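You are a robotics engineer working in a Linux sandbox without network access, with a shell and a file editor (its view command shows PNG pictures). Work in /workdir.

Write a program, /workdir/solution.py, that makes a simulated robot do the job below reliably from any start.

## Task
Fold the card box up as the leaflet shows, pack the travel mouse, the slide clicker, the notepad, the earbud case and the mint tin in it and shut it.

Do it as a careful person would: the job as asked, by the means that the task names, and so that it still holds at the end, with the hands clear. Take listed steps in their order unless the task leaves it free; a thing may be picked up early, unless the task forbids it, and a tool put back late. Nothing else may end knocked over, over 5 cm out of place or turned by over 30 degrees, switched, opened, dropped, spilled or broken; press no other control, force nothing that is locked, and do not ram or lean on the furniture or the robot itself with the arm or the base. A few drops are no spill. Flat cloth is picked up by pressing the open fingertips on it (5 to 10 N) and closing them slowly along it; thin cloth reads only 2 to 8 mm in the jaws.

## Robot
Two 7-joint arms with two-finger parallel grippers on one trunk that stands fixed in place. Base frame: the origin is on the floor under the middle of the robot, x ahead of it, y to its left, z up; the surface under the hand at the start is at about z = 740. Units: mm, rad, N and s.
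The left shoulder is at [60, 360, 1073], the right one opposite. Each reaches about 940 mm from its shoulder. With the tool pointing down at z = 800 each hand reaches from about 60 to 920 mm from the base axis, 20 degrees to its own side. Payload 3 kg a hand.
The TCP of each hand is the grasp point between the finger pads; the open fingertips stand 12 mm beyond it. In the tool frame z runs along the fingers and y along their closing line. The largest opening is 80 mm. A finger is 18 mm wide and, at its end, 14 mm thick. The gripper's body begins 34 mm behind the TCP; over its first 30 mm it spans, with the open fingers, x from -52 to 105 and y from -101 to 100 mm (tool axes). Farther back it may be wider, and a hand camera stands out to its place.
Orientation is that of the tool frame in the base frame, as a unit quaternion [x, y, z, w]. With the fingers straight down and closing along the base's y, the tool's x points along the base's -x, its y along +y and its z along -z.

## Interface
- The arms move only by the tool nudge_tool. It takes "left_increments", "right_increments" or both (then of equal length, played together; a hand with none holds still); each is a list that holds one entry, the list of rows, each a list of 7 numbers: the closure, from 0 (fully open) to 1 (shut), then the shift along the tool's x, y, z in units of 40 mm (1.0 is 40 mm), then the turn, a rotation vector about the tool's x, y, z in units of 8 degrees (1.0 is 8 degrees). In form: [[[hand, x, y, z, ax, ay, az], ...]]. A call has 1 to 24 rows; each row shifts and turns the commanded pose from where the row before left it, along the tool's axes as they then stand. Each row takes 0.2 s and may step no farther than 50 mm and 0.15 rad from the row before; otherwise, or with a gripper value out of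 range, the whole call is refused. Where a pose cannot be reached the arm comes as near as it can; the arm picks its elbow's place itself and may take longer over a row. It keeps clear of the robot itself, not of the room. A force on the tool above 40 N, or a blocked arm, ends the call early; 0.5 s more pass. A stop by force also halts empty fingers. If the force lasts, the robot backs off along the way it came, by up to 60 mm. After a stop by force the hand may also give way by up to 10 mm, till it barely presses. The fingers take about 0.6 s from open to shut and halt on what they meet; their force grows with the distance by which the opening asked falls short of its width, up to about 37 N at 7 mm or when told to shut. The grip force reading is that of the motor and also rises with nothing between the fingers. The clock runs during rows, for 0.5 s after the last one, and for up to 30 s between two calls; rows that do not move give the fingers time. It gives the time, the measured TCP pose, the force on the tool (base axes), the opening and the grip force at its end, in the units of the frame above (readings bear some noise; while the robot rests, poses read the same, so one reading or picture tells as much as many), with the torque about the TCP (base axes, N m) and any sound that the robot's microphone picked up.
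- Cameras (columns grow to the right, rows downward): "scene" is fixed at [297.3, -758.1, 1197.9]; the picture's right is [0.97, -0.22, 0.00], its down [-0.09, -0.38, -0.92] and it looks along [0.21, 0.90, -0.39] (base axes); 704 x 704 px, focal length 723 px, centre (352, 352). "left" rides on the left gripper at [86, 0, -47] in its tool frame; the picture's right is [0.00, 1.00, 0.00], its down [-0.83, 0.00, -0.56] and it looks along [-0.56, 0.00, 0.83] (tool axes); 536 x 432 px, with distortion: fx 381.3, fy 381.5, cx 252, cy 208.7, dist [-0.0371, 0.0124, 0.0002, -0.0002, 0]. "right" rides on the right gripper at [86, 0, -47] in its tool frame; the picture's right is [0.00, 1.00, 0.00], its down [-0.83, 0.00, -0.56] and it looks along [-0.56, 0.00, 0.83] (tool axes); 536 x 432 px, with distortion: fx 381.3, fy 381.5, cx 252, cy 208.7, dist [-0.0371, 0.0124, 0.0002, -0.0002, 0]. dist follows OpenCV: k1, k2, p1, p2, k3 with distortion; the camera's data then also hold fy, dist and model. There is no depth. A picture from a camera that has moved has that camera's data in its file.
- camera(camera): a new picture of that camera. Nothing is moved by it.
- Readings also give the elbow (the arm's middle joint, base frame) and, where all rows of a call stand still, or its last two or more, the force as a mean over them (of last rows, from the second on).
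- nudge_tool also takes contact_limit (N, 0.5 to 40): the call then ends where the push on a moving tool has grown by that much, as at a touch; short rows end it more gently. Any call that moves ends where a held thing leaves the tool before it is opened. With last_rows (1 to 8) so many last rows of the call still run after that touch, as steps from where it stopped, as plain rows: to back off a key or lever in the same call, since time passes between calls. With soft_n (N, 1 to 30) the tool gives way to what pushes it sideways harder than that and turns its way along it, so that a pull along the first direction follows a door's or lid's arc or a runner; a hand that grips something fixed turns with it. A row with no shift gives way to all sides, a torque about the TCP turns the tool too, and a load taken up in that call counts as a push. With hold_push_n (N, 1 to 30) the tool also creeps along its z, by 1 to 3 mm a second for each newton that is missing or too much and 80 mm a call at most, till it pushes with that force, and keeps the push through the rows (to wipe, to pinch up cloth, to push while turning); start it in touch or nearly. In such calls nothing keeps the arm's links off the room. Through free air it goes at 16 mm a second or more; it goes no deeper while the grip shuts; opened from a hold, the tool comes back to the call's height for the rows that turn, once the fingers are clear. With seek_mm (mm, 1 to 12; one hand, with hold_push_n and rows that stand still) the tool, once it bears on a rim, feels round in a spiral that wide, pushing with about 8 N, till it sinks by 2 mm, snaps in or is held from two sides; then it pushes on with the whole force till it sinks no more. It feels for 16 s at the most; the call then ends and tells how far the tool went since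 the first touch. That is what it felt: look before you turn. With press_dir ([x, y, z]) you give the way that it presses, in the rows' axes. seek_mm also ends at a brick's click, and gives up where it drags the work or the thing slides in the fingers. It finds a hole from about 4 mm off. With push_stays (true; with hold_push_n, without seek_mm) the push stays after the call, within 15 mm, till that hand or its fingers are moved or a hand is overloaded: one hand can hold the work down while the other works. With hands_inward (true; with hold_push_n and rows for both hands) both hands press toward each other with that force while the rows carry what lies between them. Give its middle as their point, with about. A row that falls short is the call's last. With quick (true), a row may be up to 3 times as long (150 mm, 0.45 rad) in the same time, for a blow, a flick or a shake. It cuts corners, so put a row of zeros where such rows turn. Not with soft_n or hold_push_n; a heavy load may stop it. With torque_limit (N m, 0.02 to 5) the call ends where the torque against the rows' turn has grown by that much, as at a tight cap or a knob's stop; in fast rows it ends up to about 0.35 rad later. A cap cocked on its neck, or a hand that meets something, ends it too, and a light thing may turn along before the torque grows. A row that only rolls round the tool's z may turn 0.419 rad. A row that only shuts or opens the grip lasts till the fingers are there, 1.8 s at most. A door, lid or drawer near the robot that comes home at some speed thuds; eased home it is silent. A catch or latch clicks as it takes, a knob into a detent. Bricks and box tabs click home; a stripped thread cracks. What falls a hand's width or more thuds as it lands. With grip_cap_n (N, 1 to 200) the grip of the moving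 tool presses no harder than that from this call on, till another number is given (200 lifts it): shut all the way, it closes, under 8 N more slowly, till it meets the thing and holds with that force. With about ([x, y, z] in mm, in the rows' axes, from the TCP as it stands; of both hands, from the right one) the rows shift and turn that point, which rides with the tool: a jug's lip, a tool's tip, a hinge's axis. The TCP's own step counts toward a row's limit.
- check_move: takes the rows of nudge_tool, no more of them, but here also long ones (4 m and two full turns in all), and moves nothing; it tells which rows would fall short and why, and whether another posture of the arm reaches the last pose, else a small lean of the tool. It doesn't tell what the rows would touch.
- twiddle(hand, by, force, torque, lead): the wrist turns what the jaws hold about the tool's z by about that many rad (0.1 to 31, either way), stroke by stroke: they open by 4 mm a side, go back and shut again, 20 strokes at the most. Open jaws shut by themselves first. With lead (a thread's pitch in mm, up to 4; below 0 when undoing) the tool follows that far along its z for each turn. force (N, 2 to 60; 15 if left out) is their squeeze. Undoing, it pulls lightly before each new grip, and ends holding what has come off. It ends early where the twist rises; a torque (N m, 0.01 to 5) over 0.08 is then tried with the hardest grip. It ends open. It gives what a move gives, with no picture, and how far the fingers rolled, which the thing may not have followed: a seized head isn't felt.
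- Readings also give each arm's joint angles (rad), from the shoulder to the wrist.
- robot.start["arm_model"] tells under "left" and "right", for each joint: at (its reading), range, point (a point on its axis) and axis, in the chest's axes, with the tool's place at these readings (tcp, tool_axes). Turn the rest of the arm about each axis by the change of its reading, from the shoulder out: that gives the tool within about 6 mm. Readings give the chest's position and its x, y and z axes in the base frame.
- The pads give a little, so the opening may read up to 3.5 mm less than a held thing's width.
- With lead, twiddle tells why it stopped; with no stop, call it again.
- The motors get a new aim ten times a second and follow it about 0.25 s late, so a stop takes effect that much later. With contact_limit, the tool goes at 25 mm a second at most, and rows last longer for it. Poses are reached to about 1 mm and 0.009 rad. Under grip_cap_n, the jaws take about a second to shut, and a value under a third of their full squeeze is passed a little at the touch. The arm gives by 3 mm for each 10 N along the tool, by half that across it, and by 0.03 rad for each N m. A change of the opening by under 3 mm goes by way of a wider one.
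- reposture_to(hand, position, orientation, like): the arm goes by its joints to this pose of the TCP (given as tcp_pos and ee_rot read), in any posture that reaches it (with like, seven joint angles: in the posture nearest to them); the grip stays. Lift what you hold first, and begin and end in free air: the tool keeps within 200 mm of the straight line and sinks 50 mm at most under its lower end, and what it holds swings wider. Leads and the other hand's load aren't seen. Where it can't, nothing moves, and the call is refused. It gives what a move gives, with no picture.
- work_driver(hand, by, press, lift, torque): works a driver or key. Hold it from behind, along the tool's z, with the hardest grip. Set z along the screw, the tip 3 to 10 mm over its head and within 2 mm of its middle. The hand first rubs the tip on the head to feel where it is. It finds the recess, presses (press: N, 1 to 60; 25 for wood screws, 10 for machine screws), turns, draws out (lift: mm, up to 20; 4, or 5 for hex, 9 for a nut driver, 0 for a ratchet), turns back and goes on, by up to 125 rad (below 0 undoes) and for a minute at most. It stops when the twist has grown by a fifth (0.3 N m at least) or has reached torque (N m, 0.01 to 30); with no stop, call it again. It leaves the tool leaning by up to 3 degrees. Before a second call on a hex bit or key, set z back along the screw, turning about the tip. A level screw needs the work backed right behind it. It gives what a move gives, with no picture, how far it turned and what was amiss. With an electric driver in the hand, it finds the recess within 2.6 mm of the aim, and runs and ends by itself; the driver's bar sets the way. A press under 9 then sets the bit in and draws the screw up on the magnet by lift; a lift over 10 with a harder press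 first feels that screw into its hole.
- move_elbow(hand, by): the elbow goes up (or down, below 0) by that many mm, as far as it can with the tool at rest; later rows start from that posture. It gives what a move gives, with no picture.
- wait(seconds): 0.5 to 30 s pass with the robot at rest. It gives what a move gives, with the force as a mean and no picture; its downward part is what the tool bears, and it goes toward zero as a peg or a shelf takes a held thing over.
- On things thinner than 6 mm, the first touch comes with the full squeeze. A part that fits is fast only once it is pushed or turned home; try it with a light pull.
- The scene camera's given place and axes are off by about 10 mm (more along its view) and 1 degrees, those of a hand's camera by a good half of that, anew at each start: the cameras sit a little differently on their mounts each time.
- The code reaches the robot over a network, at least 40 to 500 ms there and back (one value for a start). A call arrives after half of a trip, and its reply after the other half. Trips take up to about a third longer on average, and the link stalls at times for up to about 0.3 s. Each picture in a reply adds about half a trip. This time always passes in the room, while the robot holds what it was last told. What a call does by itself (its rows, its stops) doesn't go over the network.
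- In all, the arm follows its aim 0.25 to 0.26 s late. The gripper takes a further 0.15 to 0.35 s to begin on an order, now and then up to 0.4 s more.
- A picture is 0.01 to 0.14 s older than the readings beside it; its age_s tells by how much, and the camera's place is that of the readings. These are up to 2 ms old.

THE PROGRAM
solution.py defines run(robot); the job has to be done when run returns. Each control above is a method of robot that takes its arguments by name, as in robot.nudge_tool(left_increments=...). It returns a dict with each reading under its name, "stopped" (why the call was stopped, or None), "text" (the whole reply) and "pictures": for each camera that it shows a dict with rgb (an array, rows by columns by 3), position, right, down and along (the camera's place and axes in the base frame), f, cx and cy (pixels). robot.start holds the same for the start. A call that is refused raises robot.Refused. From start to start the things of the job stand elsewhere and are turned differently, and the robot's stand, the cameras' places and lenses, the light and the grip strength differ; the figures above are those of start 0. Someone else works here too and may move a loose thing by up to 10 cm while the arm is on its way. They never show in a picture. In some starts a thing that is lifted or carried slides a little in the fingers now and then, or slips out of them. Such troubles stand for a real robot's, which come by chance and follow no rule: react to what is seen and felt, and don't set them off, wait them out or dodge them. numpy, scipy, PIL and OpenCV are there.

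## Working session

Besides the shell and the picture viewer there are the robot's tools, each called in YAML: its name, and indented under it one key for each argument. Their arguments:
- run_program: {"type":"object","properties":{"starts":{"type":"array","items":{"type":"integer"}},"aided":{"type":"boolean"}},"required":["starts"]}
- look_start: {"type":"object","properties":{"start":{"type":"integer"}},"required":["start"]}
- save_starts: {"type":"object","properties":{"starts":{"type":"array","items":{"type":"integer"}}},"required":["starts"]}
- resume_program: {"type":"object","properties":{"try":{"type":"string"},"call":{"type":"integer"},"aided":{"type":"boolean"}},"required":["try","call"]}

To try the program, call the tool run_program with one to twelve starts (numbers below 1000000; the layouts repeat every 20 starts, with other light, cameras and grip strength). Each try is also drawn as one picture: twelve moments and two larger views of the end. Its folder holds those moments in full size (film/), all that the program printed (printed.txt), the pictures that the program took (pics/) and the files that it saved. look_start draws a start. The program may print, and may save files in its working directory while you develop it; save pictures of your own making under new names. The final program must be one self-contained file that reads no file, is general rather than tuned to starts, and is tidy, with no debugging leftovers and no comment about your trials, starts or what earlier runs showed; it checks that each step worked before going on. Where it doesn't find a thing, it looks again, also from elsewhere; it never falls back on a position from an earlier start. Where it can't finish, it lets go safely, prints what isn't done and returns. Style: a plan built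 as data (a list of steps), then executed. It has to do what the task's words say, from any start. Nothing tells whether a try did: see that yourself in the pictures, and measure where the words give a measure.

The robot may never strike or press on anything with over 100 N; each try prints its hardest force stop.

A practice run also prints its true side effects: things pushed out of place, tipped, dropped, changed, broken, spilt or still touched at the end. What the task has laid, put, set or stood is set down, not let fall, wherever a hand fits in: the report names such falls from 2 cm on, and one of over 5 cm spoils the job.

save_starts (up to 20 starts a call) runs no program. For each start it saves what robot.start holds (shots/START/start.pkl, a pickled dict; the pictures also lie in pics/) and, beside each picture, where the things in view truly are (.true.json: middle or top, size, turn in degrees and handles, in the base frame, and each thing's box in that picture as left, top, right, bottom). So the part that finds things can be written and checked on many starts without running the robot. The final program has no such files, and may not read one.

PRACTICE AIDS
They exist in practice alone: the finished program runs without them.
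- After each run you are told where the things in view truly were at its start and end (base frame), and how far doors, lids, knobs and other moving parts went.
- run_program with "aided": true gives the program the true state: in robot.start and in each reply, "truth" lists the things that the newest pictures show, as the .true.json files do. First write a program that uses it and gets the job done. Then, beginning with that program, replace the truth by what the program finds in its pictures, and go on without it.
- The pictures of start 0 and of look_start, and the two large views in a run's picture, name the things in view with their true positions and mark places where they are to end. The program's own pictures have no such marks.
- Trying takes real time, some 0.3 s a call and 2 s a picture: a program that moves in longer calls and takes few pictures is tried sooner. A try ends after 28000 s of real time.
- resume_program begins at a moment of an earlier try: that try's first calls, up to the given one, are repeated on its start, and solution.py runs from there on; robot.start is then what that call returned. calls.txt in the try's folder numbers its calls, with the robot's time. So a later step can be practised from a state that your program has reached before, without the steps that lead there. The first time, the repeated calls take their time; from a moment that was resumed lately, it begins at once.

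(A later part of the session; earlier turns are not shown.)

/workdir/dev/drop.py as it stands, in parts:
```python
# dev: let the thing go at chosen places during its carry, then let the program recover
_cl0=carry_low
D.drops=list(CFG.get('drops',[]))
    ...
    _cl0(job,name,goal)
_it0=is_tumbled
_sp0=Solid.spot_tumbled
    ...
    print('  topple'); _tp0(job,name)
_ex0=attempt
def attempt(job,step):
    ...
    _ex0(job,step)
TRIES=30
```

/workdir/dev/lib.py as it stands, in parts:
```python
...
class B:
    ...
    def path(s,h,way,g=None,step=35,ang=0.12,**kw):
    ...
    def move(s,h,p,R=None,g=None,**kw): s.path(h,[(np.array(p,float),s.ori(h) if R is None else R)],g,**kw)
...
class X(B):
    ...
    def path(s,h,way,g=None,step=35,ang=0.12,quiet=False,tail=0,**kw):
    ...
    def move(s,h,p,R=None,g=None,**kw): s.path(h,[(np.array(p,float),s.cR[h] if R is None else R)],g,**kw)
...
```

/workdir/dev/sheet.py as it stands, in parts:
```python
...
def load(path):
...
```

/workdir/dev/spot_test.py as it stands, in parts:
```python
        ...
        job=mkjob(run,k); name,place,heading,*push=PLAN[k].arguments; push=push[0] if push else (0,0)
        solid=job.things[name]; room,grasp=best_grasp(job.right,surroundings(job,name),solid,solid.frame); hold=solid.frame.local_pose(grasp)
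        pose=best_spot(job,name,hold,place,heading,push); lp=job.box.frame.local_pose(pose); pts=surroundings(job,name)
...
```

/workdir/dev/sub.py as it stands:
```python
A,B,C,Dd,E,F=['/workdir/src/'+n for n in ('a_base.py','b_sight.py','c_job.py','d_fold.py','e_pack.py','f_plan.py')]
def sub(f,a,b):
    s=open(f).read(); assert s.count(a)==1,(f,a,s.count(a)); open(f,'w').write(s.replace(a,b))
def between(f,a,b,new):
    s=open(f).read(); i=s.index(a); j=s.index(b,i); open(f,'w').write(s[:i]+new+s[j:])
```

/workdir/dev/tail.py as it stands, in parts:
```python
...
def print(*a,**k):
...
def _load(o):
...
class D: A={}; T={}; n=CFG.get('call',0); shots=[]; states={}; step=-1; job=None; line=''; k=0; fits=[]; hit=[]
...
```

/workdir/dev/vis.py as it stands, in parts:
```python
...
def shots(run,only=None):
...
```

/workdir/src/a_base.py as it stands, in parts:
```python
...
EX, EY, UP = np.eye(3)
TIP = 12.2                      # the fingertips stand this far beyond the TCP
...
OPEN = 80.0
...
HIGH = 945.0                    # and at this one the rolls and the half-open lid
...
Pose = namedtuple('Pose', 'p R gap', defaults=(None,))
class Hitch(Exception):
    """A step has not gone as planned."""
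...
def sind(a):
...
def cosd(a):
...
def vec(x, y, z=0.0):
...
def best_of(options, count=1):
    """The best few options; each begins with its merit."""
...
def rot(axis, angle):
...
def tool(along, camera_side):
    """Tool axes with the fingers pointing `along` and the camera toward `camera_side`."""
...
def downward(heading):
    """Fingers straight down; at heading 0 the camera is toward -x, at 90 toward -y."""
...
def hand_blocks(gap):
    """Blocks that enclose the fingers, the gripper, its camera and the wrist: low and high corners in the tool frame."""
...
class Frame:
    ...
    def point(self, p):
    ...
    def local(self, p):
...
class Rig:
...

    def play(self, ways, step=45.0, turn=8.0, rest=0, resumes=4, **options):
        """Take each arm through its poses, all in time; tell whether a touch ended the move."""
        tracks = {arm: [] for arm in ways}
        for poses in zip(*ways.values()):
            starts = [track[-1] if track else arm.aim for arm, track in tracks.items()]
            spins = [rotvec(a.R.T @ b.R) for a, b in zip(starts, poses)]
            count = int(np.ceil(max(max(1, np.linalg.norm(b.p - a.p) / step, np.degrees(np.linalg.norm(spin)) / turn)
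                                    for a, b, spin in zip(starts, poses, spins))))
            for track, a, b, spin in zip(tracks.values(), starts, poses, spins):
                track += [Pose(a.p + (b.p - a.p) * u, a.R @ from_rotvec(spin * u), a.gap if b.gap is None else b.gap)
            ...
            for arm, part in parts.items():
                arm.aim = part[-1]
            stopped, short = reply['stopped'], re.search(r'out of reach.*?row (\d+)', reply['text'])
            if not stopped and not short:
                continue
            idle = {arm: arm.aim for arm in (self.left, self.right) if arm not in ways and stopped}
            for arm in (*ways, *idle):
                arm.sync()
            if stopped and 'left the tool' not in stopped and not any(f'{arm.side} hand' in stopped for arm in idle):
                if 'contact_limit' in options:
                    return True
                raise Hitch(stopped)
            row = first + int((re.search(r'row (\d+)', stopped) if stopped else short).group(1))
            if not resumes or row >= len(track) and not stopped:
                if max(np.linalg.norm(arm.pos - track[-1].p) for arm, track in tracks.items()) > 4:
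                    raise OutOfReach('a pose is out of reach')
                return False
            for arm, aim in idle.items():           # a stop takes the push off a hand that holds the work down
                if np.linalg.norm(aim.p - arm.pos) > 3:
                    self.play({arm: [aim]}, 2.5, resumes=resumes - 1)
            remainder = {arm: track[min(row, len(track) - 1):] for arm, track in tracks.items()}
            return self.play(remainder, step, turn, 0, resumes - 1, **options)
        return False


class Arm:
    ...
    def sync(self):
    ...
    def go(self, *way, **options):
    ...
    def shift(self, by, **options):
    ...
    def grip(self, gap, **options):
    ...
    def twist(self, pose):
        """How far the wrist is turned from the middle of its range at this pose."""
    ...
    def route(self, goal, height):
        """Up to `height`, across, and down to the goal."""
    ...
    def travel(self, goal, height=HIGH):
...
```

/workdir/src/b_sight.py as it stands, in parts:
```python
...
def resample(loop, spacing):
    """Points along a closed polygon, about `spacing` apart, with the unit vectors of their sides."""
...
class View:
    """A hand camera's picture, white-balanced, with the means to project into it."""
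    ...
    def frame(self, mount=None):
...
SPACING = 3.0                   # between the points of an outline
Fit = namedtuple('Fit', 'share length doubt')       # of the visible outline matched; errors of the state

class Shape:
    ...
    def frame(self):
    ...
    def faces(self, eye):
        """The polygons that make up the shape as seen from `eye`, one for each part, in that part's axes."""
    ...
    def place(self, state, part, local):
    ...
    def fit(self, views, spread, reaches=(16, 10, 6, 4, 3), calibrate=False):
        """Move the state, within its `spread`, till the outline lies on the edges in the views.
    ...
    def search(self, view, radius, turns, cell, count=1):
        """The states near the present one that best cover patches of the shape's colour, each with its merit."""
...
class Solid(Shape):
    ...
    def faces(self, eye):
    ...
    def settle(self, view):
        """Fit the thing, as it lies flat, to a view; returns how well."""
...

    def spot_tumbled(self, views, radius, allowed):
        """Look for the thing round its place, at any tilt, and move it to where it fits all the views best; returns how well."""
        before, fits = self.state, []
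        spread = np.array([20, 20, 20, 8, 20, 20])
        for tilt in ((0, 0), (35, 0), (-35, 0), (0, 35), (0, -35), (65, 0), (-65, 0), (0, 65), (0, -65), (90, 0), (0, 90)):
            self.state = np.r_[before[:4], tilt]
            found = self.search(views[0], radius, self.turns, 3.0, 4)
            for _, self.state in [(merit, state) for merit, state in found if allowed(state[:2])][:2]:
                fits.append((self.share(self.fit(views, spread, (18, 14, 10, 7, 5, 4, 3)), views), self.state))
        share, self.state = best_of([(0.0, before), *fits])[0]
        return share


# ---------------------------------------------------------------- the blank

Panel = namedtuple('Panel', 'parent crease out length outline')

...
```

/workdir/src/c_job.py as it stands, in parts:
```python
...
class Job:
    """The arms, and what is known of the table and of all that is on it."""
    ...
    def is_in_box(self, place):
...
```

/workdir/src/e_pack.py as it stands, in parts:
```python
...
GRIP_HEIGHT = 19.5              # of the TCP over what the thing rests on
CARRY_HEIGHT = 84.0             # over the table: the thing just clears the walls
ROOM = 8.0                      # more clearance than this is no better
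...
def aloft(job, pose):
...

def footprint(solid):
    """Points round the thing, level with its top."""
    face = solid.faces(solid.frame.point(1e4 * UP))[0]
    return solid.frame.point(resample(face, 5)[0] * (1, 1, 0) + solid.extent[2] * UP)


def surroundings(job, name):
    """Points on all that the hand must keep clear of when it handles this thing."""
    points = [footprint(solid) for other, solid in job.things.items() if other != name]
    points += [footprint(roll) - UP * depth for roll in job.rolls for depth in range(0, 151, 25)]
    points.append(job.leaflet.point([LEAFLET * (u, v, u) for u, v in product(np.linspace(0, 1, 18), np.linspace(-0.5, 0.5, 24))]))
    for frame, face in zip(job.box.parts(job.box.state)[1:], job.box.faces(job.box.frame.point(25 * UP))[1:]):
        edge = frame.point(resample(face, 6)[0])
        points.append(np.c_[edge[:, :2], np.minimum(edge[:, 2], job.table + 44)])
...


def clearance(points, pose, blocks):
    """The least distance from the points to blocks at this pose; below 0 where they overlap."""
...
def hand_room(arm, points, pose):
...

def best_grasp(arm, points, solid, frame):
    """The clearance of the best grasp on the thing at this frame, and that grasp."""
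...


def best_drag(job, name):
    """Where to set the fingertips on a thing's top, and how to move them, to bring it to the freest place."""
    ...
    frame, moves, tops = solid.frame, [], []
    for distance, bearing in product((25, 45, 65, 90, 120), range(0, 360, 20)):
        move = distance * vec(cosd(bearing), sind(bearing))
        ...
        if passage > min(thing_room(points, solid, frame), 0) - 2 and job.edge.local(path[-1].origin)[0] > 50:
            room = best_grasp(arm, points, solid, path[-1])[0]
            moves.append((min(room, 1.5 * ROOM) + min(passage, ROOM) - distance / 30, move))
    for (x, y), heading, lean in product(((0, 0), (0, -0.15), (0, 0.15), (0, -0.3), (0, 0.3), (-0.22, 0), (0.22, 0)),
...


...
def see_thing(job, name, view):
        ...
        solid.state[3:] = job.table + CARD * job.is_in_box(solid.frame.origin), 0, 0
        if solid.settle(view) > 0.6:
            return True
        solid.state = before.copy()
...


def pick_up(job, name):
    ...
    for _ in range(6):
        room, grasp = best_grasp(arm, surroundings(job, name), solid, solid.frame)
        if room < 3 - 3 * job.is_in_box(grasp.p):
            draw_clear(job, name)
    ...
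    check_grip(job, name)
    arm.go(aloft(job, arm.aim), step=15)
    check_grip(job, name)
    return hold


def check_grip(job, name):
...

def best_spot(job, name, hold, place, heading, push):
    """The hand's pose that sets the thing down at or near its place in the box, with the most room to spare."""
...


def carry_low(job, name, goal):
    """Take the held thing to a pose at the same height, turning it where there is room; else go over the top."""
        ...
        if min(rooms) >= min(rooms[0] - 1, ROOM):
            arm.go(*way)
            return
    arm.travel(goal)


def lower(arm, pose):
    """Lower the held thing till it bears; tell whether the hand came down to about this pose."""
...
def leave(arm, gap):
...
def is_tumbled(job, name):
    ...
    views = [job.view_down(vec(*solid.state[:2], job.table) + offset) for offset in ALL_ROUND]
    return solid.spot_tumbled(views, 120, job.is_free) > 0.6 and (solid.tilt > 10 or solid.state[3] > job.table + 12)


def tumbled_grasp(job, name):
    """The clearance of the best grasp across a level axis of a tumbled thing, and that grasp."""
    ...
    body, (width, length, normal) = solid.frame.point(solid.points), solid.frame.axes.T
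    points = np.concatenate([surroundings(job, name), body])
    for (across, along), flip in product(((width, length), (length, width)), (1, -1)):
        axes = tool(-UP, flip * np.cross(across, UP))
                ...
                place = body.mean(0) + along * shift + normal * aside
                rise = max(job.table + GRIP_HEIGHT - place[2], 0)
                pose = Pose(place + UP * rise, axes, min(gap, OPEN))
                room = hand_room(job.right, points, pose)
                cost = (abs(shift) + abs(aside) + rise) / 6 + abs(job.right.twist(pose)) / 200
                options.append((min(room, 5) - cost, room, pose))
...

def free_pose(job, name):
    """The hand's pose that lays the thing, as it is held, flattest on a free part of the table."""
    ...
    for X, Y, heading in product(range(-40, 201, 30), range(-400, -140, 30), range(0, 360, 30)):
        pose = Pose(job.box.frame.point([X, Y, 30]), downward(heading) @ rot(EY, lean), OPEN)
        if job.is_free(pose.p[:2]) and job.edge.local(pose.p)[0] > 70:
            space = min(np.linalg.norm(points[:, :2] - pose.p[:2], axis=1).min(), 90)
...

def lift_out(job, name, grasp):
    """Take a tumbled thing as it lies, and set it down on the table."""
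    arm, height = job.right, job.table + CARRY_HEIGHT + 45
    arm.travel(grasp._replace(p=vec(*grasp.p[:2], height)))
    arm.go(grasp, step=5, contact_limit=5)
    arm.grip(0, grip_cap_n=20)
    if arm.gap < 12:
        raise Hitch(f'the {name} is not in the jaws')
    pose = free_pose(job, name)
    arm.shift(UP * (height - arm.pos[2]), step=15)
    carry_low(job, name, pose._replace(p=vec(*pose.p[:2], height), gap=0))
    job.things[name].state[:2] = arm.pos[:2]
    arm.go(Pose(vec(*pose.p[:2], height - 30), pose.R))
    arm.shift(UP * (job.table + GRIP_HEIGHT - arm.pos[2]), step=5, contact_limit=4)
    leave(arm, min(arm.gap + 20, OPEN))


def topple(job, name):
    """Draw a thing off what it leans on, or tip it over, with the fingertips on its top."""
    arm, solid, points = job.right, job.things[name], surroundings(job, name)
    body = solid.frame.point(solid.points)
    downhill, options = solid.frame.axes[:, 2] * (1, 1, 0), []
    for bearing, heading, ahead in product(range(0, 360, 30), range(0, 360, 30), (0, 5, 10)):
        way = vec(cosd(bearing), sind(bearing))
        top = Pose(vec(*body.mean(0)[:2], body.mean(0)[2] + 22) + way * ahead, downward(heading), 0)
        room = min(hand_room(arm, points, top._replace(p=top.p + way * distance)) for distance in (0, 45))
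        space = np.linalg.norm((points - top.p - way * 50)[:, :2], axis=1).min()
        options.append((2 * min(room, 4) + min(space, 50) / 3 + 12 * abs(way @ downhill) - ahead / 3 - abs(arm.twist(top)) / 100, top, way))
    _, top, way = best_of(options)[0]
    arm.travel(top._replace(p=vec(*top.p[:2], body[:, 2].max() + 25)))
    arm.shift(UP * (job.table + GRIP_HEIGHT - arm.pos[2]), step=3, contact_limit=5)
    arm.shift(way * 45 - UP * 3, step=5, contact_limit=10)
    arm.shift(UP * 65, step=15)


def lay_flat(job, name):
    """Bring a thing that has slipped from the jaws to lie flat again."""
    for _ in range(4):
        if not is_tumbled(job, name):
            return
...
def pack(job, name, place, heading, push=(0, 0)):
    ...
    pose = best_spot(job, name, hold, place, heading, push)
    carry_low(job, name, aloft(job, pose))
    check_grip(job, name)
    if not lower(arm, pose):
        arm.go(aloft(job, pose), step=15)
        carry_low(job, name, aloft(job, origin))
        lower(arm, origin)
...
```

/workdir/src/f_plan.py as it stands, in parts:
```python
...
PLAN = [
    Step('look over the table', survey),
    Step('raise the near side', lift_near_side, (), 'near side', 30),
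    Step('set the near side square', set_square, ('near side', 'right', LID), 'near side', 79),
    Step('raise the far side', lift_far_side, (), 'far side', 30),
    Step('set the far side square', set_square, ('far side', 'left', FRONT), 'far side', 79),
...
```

```bash
cd /workdir && python3 - <<'EOF'
import re,numpy as np
for l in open('runs/083_start35/log.txt'):
    if 'topple' in l:
        a=l.split('|'); p=eval(re.search(r'\[.*?\]',a[2]).group(0)); print(a[0],p,re.search(r'F.*',a[2]).group(0).strip())
EOF
grep -E "^(17|18|20) pack" runs/083_start35/dev.txt | head -8; for r in 080_start42 081_start24 081_start27 082_start47; do grep -A6 "carry_low.*left the tool" runs/$r/dev.txt | grep -E "thing#|R\(" | head -3 | cut -c1-140; done
```

```text
17 466 1005 nudge_ topple:1665  [395, 36, 832] F[-1,0,0] g0.3
17 467 1007 nudge_ topple:1666  [396, 38, 815] F[1,0,0] g0.3
17 468 1010 nudge_ topple:1667  [396, 81, 811] F[0,0,0] g0.3
17 469 1012 nudge_ topple:1668  [395, 82, 877] F[1,-0,0] g0.3
17 578 1201 nudge_ topple:1665  [406, 28, 819] F[-1,1,-0] g0.2
17 579 1203 nudge_ topple:1666  [407, 28, 806] F[0,-0,0] g0.2
17 580 1206 nudge_ topple:1667  [406, 72, 803] F[0,-1,0] g0.2
17 581 1207 nudge_ topple:1668  [407, 71, 869] F[-0,-1,-1] g0.2
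17 592 1224 nudge_ topple:1665  [404, 24, 819] F[-1,-1,0] g0.2
17 593 1226 nudge_ topple:1666  [405, 25, 806] F[-0,-0,0] g0.2
17 594 1229 nudge_ topple:1667  [406, 70, 803] F[1,1,0] g0.2
17 595 1230 nudge_ topple:1668  [404, 70, 868] F[-0,-1,-1] g0.2
17 604 1246 nudge_ topple:1665  [404, 25, 819] F[-1,1,0] g0.1
17 605 1248 nudge_ topple:1666  [406, 27, 806] F[-1,0,3] g0.1
17 606 1250 nudge_ topple:1667  [406, 72, 804] F[0,-1,0] g0.1
17 607 1252 nudge_ topple:1668  [405, 72, 868] F[0,-0,-0] g0.1
17 616 1268 nudge_ topple:1665  [406, 24, 817] F[-0,-1,0] g0.0
17 617 1270 nudge_ topple:1666  [406, 24, 807] F[-0,-1,0] g0.0
17 618 1272 nudge_ topple:1667  [407, 68, 803] F[0,-1,-0] g0.0
17 619 1274 nudge_ topple:1668  [406, 68, 868] F[0,-1,-0] g0.0
17 640 1306 nudge_ topple:1665  [406, 34, 827] F[-1,-0,0] g0.0
17 641 1309 nudge_ topple:1666  [406, 34, 809] F[1,-0,1] g0.0
17 642 1312 nudge_ topple:1667  [406, 79, 805] F[-0,-0,-0] g0.0
17 643 1313 nudge_ topple:1668  [405, 79, 871] F[-0,-0,-0] g0.0
18 718 1448 nudge_ topple:1665  [405, 11, 803] F[-0,0,-0] g0.0
18 719 1450 nudge_ topple:1666  [405, 11, 787] F[1,-0,0] g0.0
18 720 1453 nudge_ topple:1667  [425, 46, 787] F[-2,-0,1] g0.0
18 721 1455 nudge_ topple:1668  [424, 45, 850] F[-0,-0,-0] g0.0
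18 732 1472 nudge_ topple:1665  [425, 48, 800] F[-0,0,0] g0.0
18 733 1474 nudge_ topple:1666  [426, 47, 787] F[0,-0,0] g0.0
18 734 1477 nudge_ topple:1667  [426, 92, 784] F[-0,-0,0] g0.0
18 735 1479 nudge_ topple:1668  [426, 92, 849] F[0,0,1] g0.0
20 1629 3197 nudge_ topple:1665  [394, 39, 810] F[-0,1,0] g0.0
20 1630 3199 nudge_ topple:1666  [396, 37, 799] F[1,0,0] g0.0
20 1631 3201 nudge_ topple:1667  [358, 14, 799] F[-0,0,4] g0.0
20 1632 3203 nudge_ topple:1668  [358, 13, 861] F[0,0,1] g0.0
21 2915 5620 nudge_ topple:1665  [338, 53, 797] F[-0,-0,0] g0.1
21 2916 5623 nudge_ topple:1666  [338, 52, 774] F[-1,-1,-0] g0.1
21 2917 5626 nudge_ topple:1667  [338, 8, 774] F[1,2,7] g0.1
21 2918 5628 nudge_ topple:1668  [337, 7, 836] F[-0,-1,0] g0.1
17 pack the travel mouse call 430 t=937 box [399  77   0]
17 pack the travel mouse call 451 t=982 box [399  77   0]
17 pack the travel mouse call 522 t=1111 box [399  76   0]
17 pack the travel mouse call 562 t=1178 box [399  75   0]
17 pack the travel mouse call 625 t=1285 box [399  73   0]
18 pack the slide clicker call 682 t=1379 box [401  74   0]
18 pack the slide clicker call 703 t=1424 box [399  73   0]
18 pack the slide clicker call 778 t=1562 box [346  45   4]
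    . 467  box -1,0,1,-0,0  R(-21,54,84 F0,-0,0 g0)
  thing#42 slide clicker FAILED 0.20 moved [0. 0. 0.] err [-38.1 249. ] tilt 0 z 749.0 in box [-20.2  55.3]
    . 470  box -1,2,1,-0,0  R(56,-20,83 F-1,-0,0 g0)
    . 426  box -0,2,1,1,0  R(57,-2,84 F0,0,1 g0)
  thing#45 notepad  1.00 moved [ 0.4  0.3 -0.4] err [-0.3  0.6] tilt 0 z 750.0
    . 499  box 0,2,1,0,0  R(-1,-12,85 F-0,0,0 g0)
  thing#56 mint tin  1.00 moved [-1.4  1.4  0.7] err [0.  0.2] tilt 0 z 749.0
```

```bash
cd /workdir && python3 - <<'EOF'
exec(open('/workdir/dev/sub.py').read())
between(B,'    def spot_tumbled(','\n\n# ---------------------------------------------------------------- the blank','''    def spot_tumbled(self, views, radius, allowed):
        """Look for the thing round its place, at any tilt, and move it to where it fits all the views best; returns how well."""
        before, fits = self.state, []
        for k, (rise, *tilt) in enumerate(ATTITUDES):
            self.state = np.r_[before[:3], before[3] + rise, tilt]
            found = self.search(views[0], radius, self.turns, 3.0, 4)
            spread = np.array([20, 20, 20, 8, 20, 20] if k else [20, 20, 20, 1, 0, 0])
            for _, self.state in [(merit, state) for merit, state in found if allowed(state[:2])][:2]:
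                share = self.share(self.fit(views, spread, (18, 14, 10, 7, 5, 4, 3)), views)
                if self.state[3] > before[3] - 3:
                    fits.append((share + 0.1 * (k == 0), self.state))
        share, self.state = best_of([(0.0, before), *fits])[0]
        return share
''')
sub(B,"Fit = namedtuple(","ATTITUDES = [(0, 0, 0), (22, 0, 0), (0, 90, 0), (0, 0, 90)] + [      # how a fallen thing may lie: its rise and tilts\n    (0, *tilts) for a in (-65, -35, 35, 65) for tilts in ((a, 0), (0, a))]\nFit = namedtuple(")
EOF
cat > dev/tumb_test.py <<'EOF'
import sys; sys.path.insert(0,'dev')
from vis import *
from vis import _load
np.set_printoptions(precision=1,suppress=True,linewidth=200)
run=sys.argv[1]
L=[(int(m.group(1)),m.group(2)) for m in re.finditer(r'tumbled#(\d+) (.*)',open(glob.glob('runs/%s*/dev.txt'%run)[0]).read())]
S=pickle.load(open(glob.glob('runs/%s*/shots.pkl'%run)[0],'rb'))
def mk(s):
    pic=dict(s['pic']); pic['rgb']=cv2.imdecode(pic['png'],1); j=_load(s['state'])
    return View(pic,j['lenses'][s['side']],*(Pose(*h) for h in s['hands'])),j
skip=0
for k,line in L:
    if 'tilt 180 z [ 0. 22.]' in line or 'tilt 180 z [ 3. 22.]' in line:
        skip+=1
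        if skip%8!=1: continue
    V=[mk(S[k+i]) for i in range(4)]; st=V[0][1]; step=int(S[k]['tag'].split('/')[0]); name=PLAN[step].arguments[0]
    h=S[k]['hands'][0]
    class R: start={'%s_%s'%(s,n):v for s in ('left','right') for n,v in (('tcp_pos',h[0]),('ee_rot',Rotation.from_matrix(h[1]).as_quat()),('finger_gap',80))}
    job=Job(R); job.__dict__.update(st); s=job.things[name]; t=S[k+3]['truth'][name]
    share=s.spot_tumbled([v for v,_ in V],150,job.is_free); c=s.frame.point(s.extent*(0,0,.5))
    g=tumbled_grasp(job,name) if s.tilt>10 else (0,None)
    print(k,name[:6],'%.2f'%share,'tilt %.0f (%d)'%(s.tilt,t['tilt']),'h %.0f'%(s.state[3]-740),'err',c-t['centre'],'at',job.box.frame.local(c),*(['room %.1f'%g[0],job.box.frame.local(g[1].p)] if g[1] else []))
EOF
timeout 500 python3 dev/tumb_test.py 083
```

```text
5 travel 1.01 tilt 35 (41) h 9 err [ 1.  -2.8 -2.1] at [ -7.4 -39.9  37.9] room -0.9 [ -7.8 -29.5  35.4]
9 travel 1.01 tilt 32 (38) h 10 err [ 0.6 -3.  -0.9] at [ -6.8 -36.1  37.1] room 0.1 [ -6.6 -25.5  35.2]
13 travel 1.10 tilt 0 (0) h -2 err [ 1.5  0.6 -2.3] at [ -43.9 -163.5   11.7]
22 travel 0.83 tilt 4 (180) h 7 err [0.7 0.7 7.5] at [   0.4 -182.7   21.5]
32 travel 0.86 tilt 54 (120) h 8 err [0.4 5.3 5. ] at [  4.8 -49.3  31. ]
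36 travel 0.92 tilt 53 (120) h 7 err [0.4 5.5 4.5] at [  4.7 -51.   30.5]
40 travel 0.92 tilt 53 (121) h 7 err [0.3 5.7 4.7] at [  4.7 -50.9  30.7]
44 travel 0.92 tilt 53 (121) h 7 err [0.5 5.8 4.2] at [  4.9 -50.8  30.2]
50 travel 0.71 tilt 83 (90) h 9 err [1.8 2.8 6.9] at [  7.2 -38.4  36.9]
54 travel 1.09 tilt 0 (0) h 1 err [ 0.5  0.8 -2.5] at [ 5.9  0.5 14.5]
70 slide  0.74 tilt 72 (90) h 2 err [ 0.4 -2.7 -0.2] at [  3.8 -59.5  18.8]
74 slide  0.90 tilt 77 (90) h 2 err [ 1.1 -1.7  0.2] at [ 23.5 -26.5  19.2]
78 slide  1.02 tilt 0 (180) h 1 err [ 0.7  0.4 -1.6] at [25.1 -0.3 10.4]
88 slide  1.01 tilt 0 (180) h 1 err [ 0.7  0.8 -2.1] at [10.6 18.7  9.9]
103 notepa 0.87 tilt 90 (90) h 4 err [0.9 0.9 1.3] at [ 43.4 -57.2  29.3] room 4.8 [ 43.3 -57.2  49.3]
107 notepa 0.23 tilt 85 (90) h 2 err [1.5 2.6 0.9] at [ 49.4 -52.8  28.9] room -0.2 [ 48.7 -54.5  48.8]
124 notepa 0.89 tilt 90 (90) h 4 err [0.9 0.4 1.5] at [ 48.5 -55.   29.5] room 0.6 [ 48.6 -55.1  49.5]
128 notepa 0.90 tilt 0 (0) h -0 err [ 1.3  1.3 -0.1] at [ -46.6 -200.8    9.9]
137 notepa 0.80 tilt 89 (90) h 1 err [0.7 0.6 1. ] at [ 53.6 -98.3  26. ] room 4.8 [ 53.6 -98.   46. ]
141 notepa 1.09 tilt 0 (0) h 1 err [0.8 0.5 0.7] at [ -44.3 -179.7   10.7]
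154 earbud 0.79 tilt 89 (90) h 3 err [ 0.9  1.2 -0.2] at [ 45.4 -57.2  24.8] room 1.1 [ 45.5 -56.8  44.8]
158 earbud 1.00 tilt 0 (180) h -0 err [ 1.4  0.8 -0.3] at [  21.7 -185.2   10.7]
194 earbud 0.90 tilt 1 (180) h -0 err [ 1.   1.6 -0.1] at [  20.7 -187.6   10.9]
230 earbud 1.01 tilt 0 (180) h -0 err [ 1.6  1.  -0.3] at [  19.5 -191.    10.7]
238 earbud 1.00 tilt 0 (180) h -0 err [ 0.7  1.2 -3.4] at [  17.7 -188.6   10.6]
248 earbud 1.00 tilt 0 (180) h -0 err [ 0.3  0.6 -1.3] at [  19.6 -187.8   10.7]
280 earbud 0.92 tilt 90 (90) h 3 err [1.2 0.9 0.3] at [ 49.8 -13.   25.3] room -2.0 [ 49.9 -13.   35.3]
284 earbud 0.96 tilt 90 (90) h 3 err [1.5 0.4 0.2] at [ 10.6 -32.7  25.2] room 2.2 [ 10.8 -32.6  45.2]
288 earbud 1.01 tilt 0 (180) h -0 err [ 1.3  1.3 -0.3] at [  17.4 -189.8   10.7]
298 earbud 1.01 tilt 0 (180) h -0 err [ 0.9  1.3 -2.2] at [  18.8 -190.9   10.8]
328 earbud 1.00 tilt 0 (180) h -0 err [ 1.4  1.5 -0.4] at [  19.6 -187.1   10.6]
364 earbud 1.01 tilt 0 (180) h -0 err [ 0.8  1.  -0.3] at [  22.9 -189.7   10.7]
370 earbud 0.91 tilt 2 (180) h -1 err [ 0.7  0.8 -0.2] at [  17.8 -188.6   10.8]
388 earbud 1.00 tilt 0 (180) h -0 err [ 1.8  1.3 -2.3] at [  21.  -188.2   10.7]
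406 earbud 1.02 tilt 0 (180) h -0 err [ 0.9  0.4 -2.4] at [  19.6 -192.3   10.6]
416 earbud 1.01 tilt 0 (180) h 0 err [ 1.3  0.9 -0. ] at [  22.7 -186.8   11. ]
447 mint t 0.94 tilt 0 (0) h -1 err [ 1.1  1.5 -0.1] at [ 139.8 -238.6    8.9]
451 mint t 0.92 tilt 0 (0) h -0 err [ 1.6  1.5 -0.1] at [ 137.4 -250.6    8.9]
483 mint t 0.95 tilt 0 (180) h 2 err [ 1.2  0.9 -0.7] at [-9.   6.  11.3]
547 mint t 0.95 tilt 0 (180) h 2 err [ 1.1  1.1 -0.7] at [-9.2  5.8 11.3]
606 mint t 0.96 tilt 0 (180) h 2 err [ 1.2  0.5 -0.7] at [-8.1  1.7 11.3]
669 mint t 0.94 tilt 0 (180) h 2 err [ 1.5  0.6 -0.7] at [-6.9  5.4 11.3]
```

```bash
cd /workdir && sed -e 's/^for k,line in L:/for k,line in [l for l in L if l[0] in (5,280)]:/' dev/tumb_test.py > /tmp/t2.py && cat >> /tmp/t2.py <<'EOF'
    body=s.frame.point(s.points); pts=surroundings(job,name); w,l,n=s.frame.axes.T
    for across,along in ((w,l),(l,w)):
      if abs(across[2])>0.55: continue
      for flip in (1,-1):
        axes=tool(-UP,flip*np.cross(across,UP)); gap=np.ptp(body@axes[:,1])+12
        for sh_ in (-20,-10,0,10,20):
            p=Pose(body.mean(0)+along*sh_,axes,gap)
            print('   ',flip,sh_,job.box.frame.local(p.p),'gap %.0f tw %.0f'%(gap,job.right.twist(p)),'own %.1f'%clearance(body,p,hand_blocks(gap)),[round(clearance(pts,p,b[None]),1) for b in hand_blocks(gap)])
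EOF
timeout 300 python3 /tmp/t2.py 083 | sed 's/np.float64//g' | cut -c1-150
```

```text
5 travel 1.01 tilt 35 (41) h 9 err [ 1.  -2.8 -2.1] at [ -7.4 -39.9  37.9] room -0.9 [ -7.8 -29.5  35.4]
    1 -20 [ -7.5 -23.6  26.4] gap 66 tw 177 own -7.8 [16.0, 16.0, 16.0, 16.0, 16.0, 16.0]
    1 -10 [ -7.5 -31.8  32.2] gap 66 tw 177 own -3.2 [16.0, 16.0, 16.0, 16.0, 16.0, 16.0]
    1 0 [ -7.4 -39.9  37.9] gap 66 tw 178 own -8.7 [16.0, 16.0, 16.0, 16.0, 16.0, 16.0]
    1 10 [ -7.4 -48.1  43.7] gap 66 tw 178 own -6.9 [16.0, (14.7), (15.7), 16.0, 16.0, 16.0]
    1 20 [ -7.4 -56.3  49.5] gap 66 tw 179 own -5.6 [(10.4), (6.6), 16.0, 16.0, 16.0, 16.0]
    -1 -20 [ -7.5 -23.6  26.4] gap 66 tw -3 own -7.8 [16.0, 16.0, 16.0, 16.0, 16.0, 16.0]
    -1 -10 [ -7.5 -31.8  32.2] gap 66 tw -3 own -3.2 [16.0, 16.0, 16.0, 16.0, 16.0, 16.0]
    -1 0 [ -7.4 -39.9  37.9] gap 66 tw -2 own -8.7 [16.0, 16.0, 16.0, 16.0, 16.0, 16.0]
    -1 10 [ -7.4 -48.1  43.7] gap 66 tw -2 own -6.9 [(14.7), 16.0, (15.7), 16.0, 16.0, 16.0]
    -1 20 [ -7.4 -56.3  49.5] gap 66 tw -1 own -5.6 [(6.6), (10.4), 16.0, 16.0, 16.0, 16.0]
280 earbud 0.92 tilt 90 (90) h 3 err [1.2 0.9 0.3] at [ 49.8 -13.   25.3] room -2.0 [ 49.9 -13.   35.3]
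    1 -20 [ 49.8 -12.9   5.3] gap 68 tw 179 own -8.0 [(-3.7), 16.0, (4.7), (-4.7), (-4.7), 16.0]
    1 -10 [ 49.8 -12.9  15.3] gap 68 tw 179 own -7.3 [(1.6), 16.0, (-5.3), (5.3), (5.3), 16.0]
    1 0 [ 49.8 -13.   25.3] gap 68 tw 179 own -7.3 [(8.7), 16.0, (-8.7), (15.3), (15.3), 16.0]
    1 10 [ 49.9 -13.   35.3] gap 68 tw 179 own -2.0 [(-1.3), 16.0, (1.3), 16.0, 16.0, 16.0]
    1 20 [ 49.9 -13.   45.3] gap 68 tw 179 own 6.0 [(-3.5), 16.0, (11.3), 16.0, 16.0, 16.0]
    -1 -20 [ 49.8 -12.9   5.3] gap 68 tw -1 own -8.0 [16.0, (-3.7), (4.7), (-4.7), (-4.7), 16.0]
    -1 -10 [ 49.8 -12.9  15.3] gap 68 tw -1 own -7.3 [16.0, (1.6), (-5.3), (5.3), (5.3), 16.0]
    -1 0 [ 49.8 -13.   25.3] gap 68 tw -1 own -7.3 [16.0, (8.7), (-8.7), (15.3), (15.3), 16.0]
    -1 10 [ 49.9 -13.   35.3] gap 68 tw -1 own -2.0 [16.0, (-1.3), (1.3), 16.0, 16.0, 16.0]
    -1 20 [ 49.9 -13.   45.3] gap 68 tw -1 own 6.0 [16.0, (-3.5), (11.3), 16.0, 16.0, 16.0]
```

```bash
cd /workdir && python3 - <<'EOF'
exec(open('/workdir/dev/sub.py').read())
sub(A,'''rest=0, resumes=4, **options):
        """Take each arm through its poses, all in time; tell whether a touch ended the move."""''','''rest=0, resumes=4, laden=False, **options):
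        """Take each arm through its poses, all in time; tell whether a touch, or the loss of its load, ended the move."""''')
sub(A,'''            if stopped and 'left the tool' not in stopped and not any(f'{arm.side} hand' in stopped for arm in idle):
''','''            if stopped and 'left the tool' in stopped:
                if laden:
                    return True
            elif stopped and not any(f'{arm.side} hand' in stopped for arm in idle):
''')
sub(A,"turn, 0, resumes - 1, **options)","turn, 0, resumes - 1, laden, **options)")

sub(E,'''def footprint(solid):
    """Points round the thing, level with its top."""
    face = solid.faces(solid.frame.point(1e4 * UP))[0]
    return solid.frame.point(resample(face, 5)[0] * (1, 1, 0) + solid.extent[2] * UP)
''','''def footprint(solid, scale=1.0):
    """Points round the thing, level with its top."""
    face = solid.faces(solid.frame.point(1e4 * UP))[0]
    return solid.frame.point(resample(face * (scale, scale, 0), 5)[0] + solid.extent[2] * UP)
''')
sub(E,"    points = [footprint(solid) for other, solid in job.things.items() if other != name]\n",
      "    points = [footprint(solid, scale) for other, solid in job.things.items() if other != name for scale in (1, 0.6, 0.2)]\n")
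between(E,'def best_grasp(','def best_drag(','''def best_grasp(job, points, solid, frame):
    """How much clearance the best grasp on the thing at this frame has beyond the least that will do, and that grasp."""
    arm, (width, length, _), options = job.right, solid.extent, []
    spares, least = ((12, 6), -3) if job.is_in_box(frame.origin) else ((20, 10), 3)
    for heading, along, spare in product(range(90, 450, 90 if width == length else 180), (0, -0.1, 0.1), spares):
        axes = downward(heading)
        pose = frame.pose(axes[:, 0] * along * length + UP * GRIP_HEIGHT, axes, min(width + spare, OPEN))
        room = hand_room(arm, points, pose)
        options.append((min(room, ROOM) - 15 * abs(along) + spare / 10 - abs(arm.twist(pose)) / 200, room - least, pose))
    return best_of(options)[0][1:]


''')
sub(E,"product((25, 45, 65, 90, 120), range(0, 360, 20))","product((8, 25, 45, 65, 90, 120), range(0, 360, 20))")
sub(E,'''            room = best_grasp(arm, points, solid, path[-1])[0]
            moves.append((min(room, 1.5 * ROOM) +''','''            room = best_grasp(job, points, solid, path[-1])[0]
            moves.append((min(room, ROOM + 1) +''')
sub(E,"        if solid.settle(view) > 0.6:\n","        if solid.settle(view) > 0.5:\n")
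sub(E,'''        room, grasp = best_grasp(arm, surroundings(job, name), solid, solid.frame)
        if room < 3 - 3 * job.is_in_box(grasp.p):''','''        room, grasp = best_grasp(job, surroundings(job, name), solid, solid.frame)
        if room < 0:''')
sub(E,'''    arm.go(aloft(job, arm.aim), step=15)
    check_grip(job, name)
    return hold
''','''    take(job, name, aloft(job, arm.aim), step=15)
    return hold
''')
sub(E,'''def best_spot(''','''def take(job, name, *way, **options):
    """Move the hand that holds the thing, and stop if it slips out."""
    if job.right.go(*way, laden=True, **options) or job.right.gap < 12:
        job.things[name].state[:2] = job.right.pos[:2]
        raise Hitch(f'the {name} has slipped from the jaws')


def best_spot(''')
sub(E,'''            arm.go(*way)
            return
    arm.travel(goal)
''','''            break
    else:
        way = arm.route(goal, HIGH)
    take(job, name, *way)
''')
sub(E,'''    carry_low(job, name, aloft(job, pose))
    check_grip(job, name)
    if not lower(arm, pose):
        arm.go(aloft(job, pose), step=15)
''','''    carry_low(job, name, aloft(job, pose))
    check_grip(job, name)
    if not lower(arm, pose):
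        take(job, name, aloft(job, pose), step=15)
''')
sub(E,"spot_tumbled(views, 120,","spot_tumbled(views, 150,")
sub(E,'''    points = np.concatenate([surroundings(job, name), body])
''','''    points, lowest = surroundings(job, name), max(job.table + GRIP_HEIGHT, body[:, 2].max() - 26)
''')
sub(E,"rise = max(job.table + GRIP_HEIGHT - place[2], 0)","rise = max(lowest - place[2], 0)")
sub(E,"cost = (abs(shift) + abs(aside) + rise) / 6","cost = (abs(shift) + abs(aside) + 2 * rise) / 6")
between(E,'def lift_out(','def lay_flat(','''def lift_out(job, name, grasp):
    """Take a tumbled thing as it lies, and set it down on the table."""
    arm, height = job.right, job.table + CARRY_HEIGHT + 35
    arm.travel(grasp._replace(p=vec(*grasp.p[:2], height)))
    arm.go(grasp, step=5, contact_limit=5)
    arm.grip(0, grip_cap_n=20)
    pose = free_pose(job, name)
    take(job, name, Pose(vec(*grasp.p[:2], height), grasp.R), step=15)
    carry_low(job, name, Pose(vec(*pose.p[:2], height), pose.R))
    take(job, name, Pose(vec(*pose.p[:2], height - 35), pose.R))
    job.things[name].state[:2] = arm.pos[:2]
    arm.shift(UP * (job.table + GRIP_HEIGHT - arm.pos[2]), step=5, contact_limit=4)
    arm.shift(2 * UP)
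    leave(arm, min(arm.gap + 20, OPEN))


def topple(job, name):
    """Draw a thing off what it leans on, or tip it over, with the fingertips on its top."""
    arm, solid, points = job.right, job.things[name], surroundings(job, name)
    body = solid.frame.point(solid.points)
    crest = body[body[:, 2] > body[:, 2].max() - 4].mean(0)
    downhill, options = solid.frame.axes[:, 2] * (1, 1, 0), []
    for bearing, heading, ahead in product(range(0, 360, 30), range(0, 360, 30), (0, 5, 10)):
        way = vec(cosd(bearing), sind(bearing))
        top = Pose(crest + way * ahead + UP * TIP, downward(heading), 0)
        room = min(hand_room(arm, points, top._replace(p=top.p + (way - UP / 3) * distance)) for distance in (0, 25, 50))
        space = min(np.linalg.norm((points - crest - way * distance)[:, :2], axis=1).min() for distance in (35, 55))
        merit = 2 * min(room, 4) + min(space, 35) / 2 + 20 * abs(way @ downhill) - ahead / 3 - abs(arm.twist(top)) / 100
        options.append((merit, top, way))
    _, top, way = best_of(options)[0]
    arm.travel(top._replace(p=top.p + 20 * UP))
    arm.shift(UP * (job.table + GRIP_HEIGHT - arm.pos[2]), step=3, contact_limit=3)
    arm.shift(way * 50, step=3, hold_push_n=6)
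    arm.sync()
    arm.shift(UP * 65, step=15)
    solid.state[:2] += way[:2] * 25


''')
sub(E,"downward(heading) @ rot(EY, lean), OPEN)\n        if job.is_free","downward(heading) @ rot(EY, lean), OPEN)\n        if job.is_free") 
EOF
sed -i 's/^TRIES=30/TRIES=8/' dev/drop.py
sed -i 's/best_grasp(job.right,/best_grasp(job,/' dev/spot_test.py
timeout 500 python3 dev/tumb_test.py 083 | grep room; sed -n '/^def is_tumbled/,/^def lift_out/p' src/e_pack.py | head -3; ls dev/*.py | tr '\n' ' '
```

```text
5 travel 1.01 tilt 35 (41) h 9 err [ 1.  -2.8 -2.1] at [ -7.4 -39.9  37.9] room 16.0 [ -7.8 -37.6  41.2]
9 travel 1.01 tilt 32 (38) h 10 err [ 0.6 -3.  -0.9] at [ -6.8 -36.1  37.1] room 16.0 [ -6.8 -36.1  38. ]
103 notepa 0.87 tilt 90 (90) h 4 err [0.9 0.9 1.3] at [ 43.4 -57.2  29.3] room 5.3 [ 43.3 -57.2  39.3]
107 notepa 0.23 tilt 85 (90) h 2 err [1.5 2.6 0.9] at [ 49.4 -52.8  28.9] room -0.5 [ 49.  -53.7  38.8]
124 notepa 0.89 tilt 90 (90) h 4 err [0.9 0.4 1.5] at [ 48.5 -55.   29.5] room 0.7 [ 48.5 -55.1  39.5]
137 notepa 0.80 tilt 89 (90) h 1 err [0.7 0.6 1. ] at [ 53.6 -98.3  26. ] room 6.8 [  53.4 -102.3   26.1]
154 earbud 0.79 tilt 89 (90) h 3 err [ 0.9  1.2 -0.2] at [ 45.4 -57.2  24.8] room 0.8 [ 45.5 -57.   34.8]
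280 earbud 0.92 tilt 90 (90) h 3 err [1.2 0.9 0.3] at [ 49.8 -13.   25.3] room -1.3 [ 49.9 -13.   35.3]
284 earbud 0.96 tilt 90 (90) h 3 err [1.5 0.4 0.2] at [ 10.6 -32.7  25.2] room 2.2 [ 10.8 -32.6  45.2]
def is_tumbled(job, name):
    """Look at a thing from all round; tell whether it is tilted or lies on something."""
    solid = job.things[name]
dev/build.py dev/crop.py dev/drop.py dev/e.py dev/g_test.py dev/items_test.py dev/kin.py dev/layouts.py dev/lib.py dev/m.py dev/sheet.py dev/spot_test.py dev/sub.py dev/t_collect.py dev/tail.py dev/tumb_test.py dev/util.py dev/vis.py dev/x.py dev/x_miss.py 
```

```bash
cd /workdir && python3 - <<'EOF'
s=open('dev/drop.py').read()
i=s.index('_cl0=carry_low'); j=s.index('_it0=is_tumbled')
s=s[:i]+'''_tk0=take
D.rng=None; D.dropped=set()
def take(job,name,*way,**k):
    arm=job.right; st=traceback.extract_stack()
    if D.rng is None:
        D.rng=np.random.default_rng(int(job.rig.last['t']*100)); D.which=set(D.rng.choice([17,18,19,20,21],3,replace=False))
    if D.step in D.which and D.step not in D.dropped and st[-2].name=='carry_low' and st[-3].name=='pack':
        D.dropped.add(D.step)
        Y=np.array([job.box.frame.local(p.p)[1] for p in way]); want=D.rng.uniform(-85,-45) if D.rng.random()<0.65 else D.rng.uniform(-45,Y[-1]+5)
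        i=int(np.abs(Y-want).argmin()); _tk0(job,name,*way[:i+1],**k)
        arm.grip(min(arm.gap+10,OPEN),rest=4); print('  DROP',name,job.box.frame.local(arm.pos)[:2])
        job.things[name].state[:2]=arm.pos[:2]; arm.shift(20*UP); raise Hitch('dropped for the test')
    _tk0(job,name,*way,**k)
'''+s[j:]
s=s[:s.index('_ex0=attempt')]
open('dev/drop.py','w').write(s)
EOF
python3 dev/build.py extra=dev/drop.py
```

```text
(no output)
```

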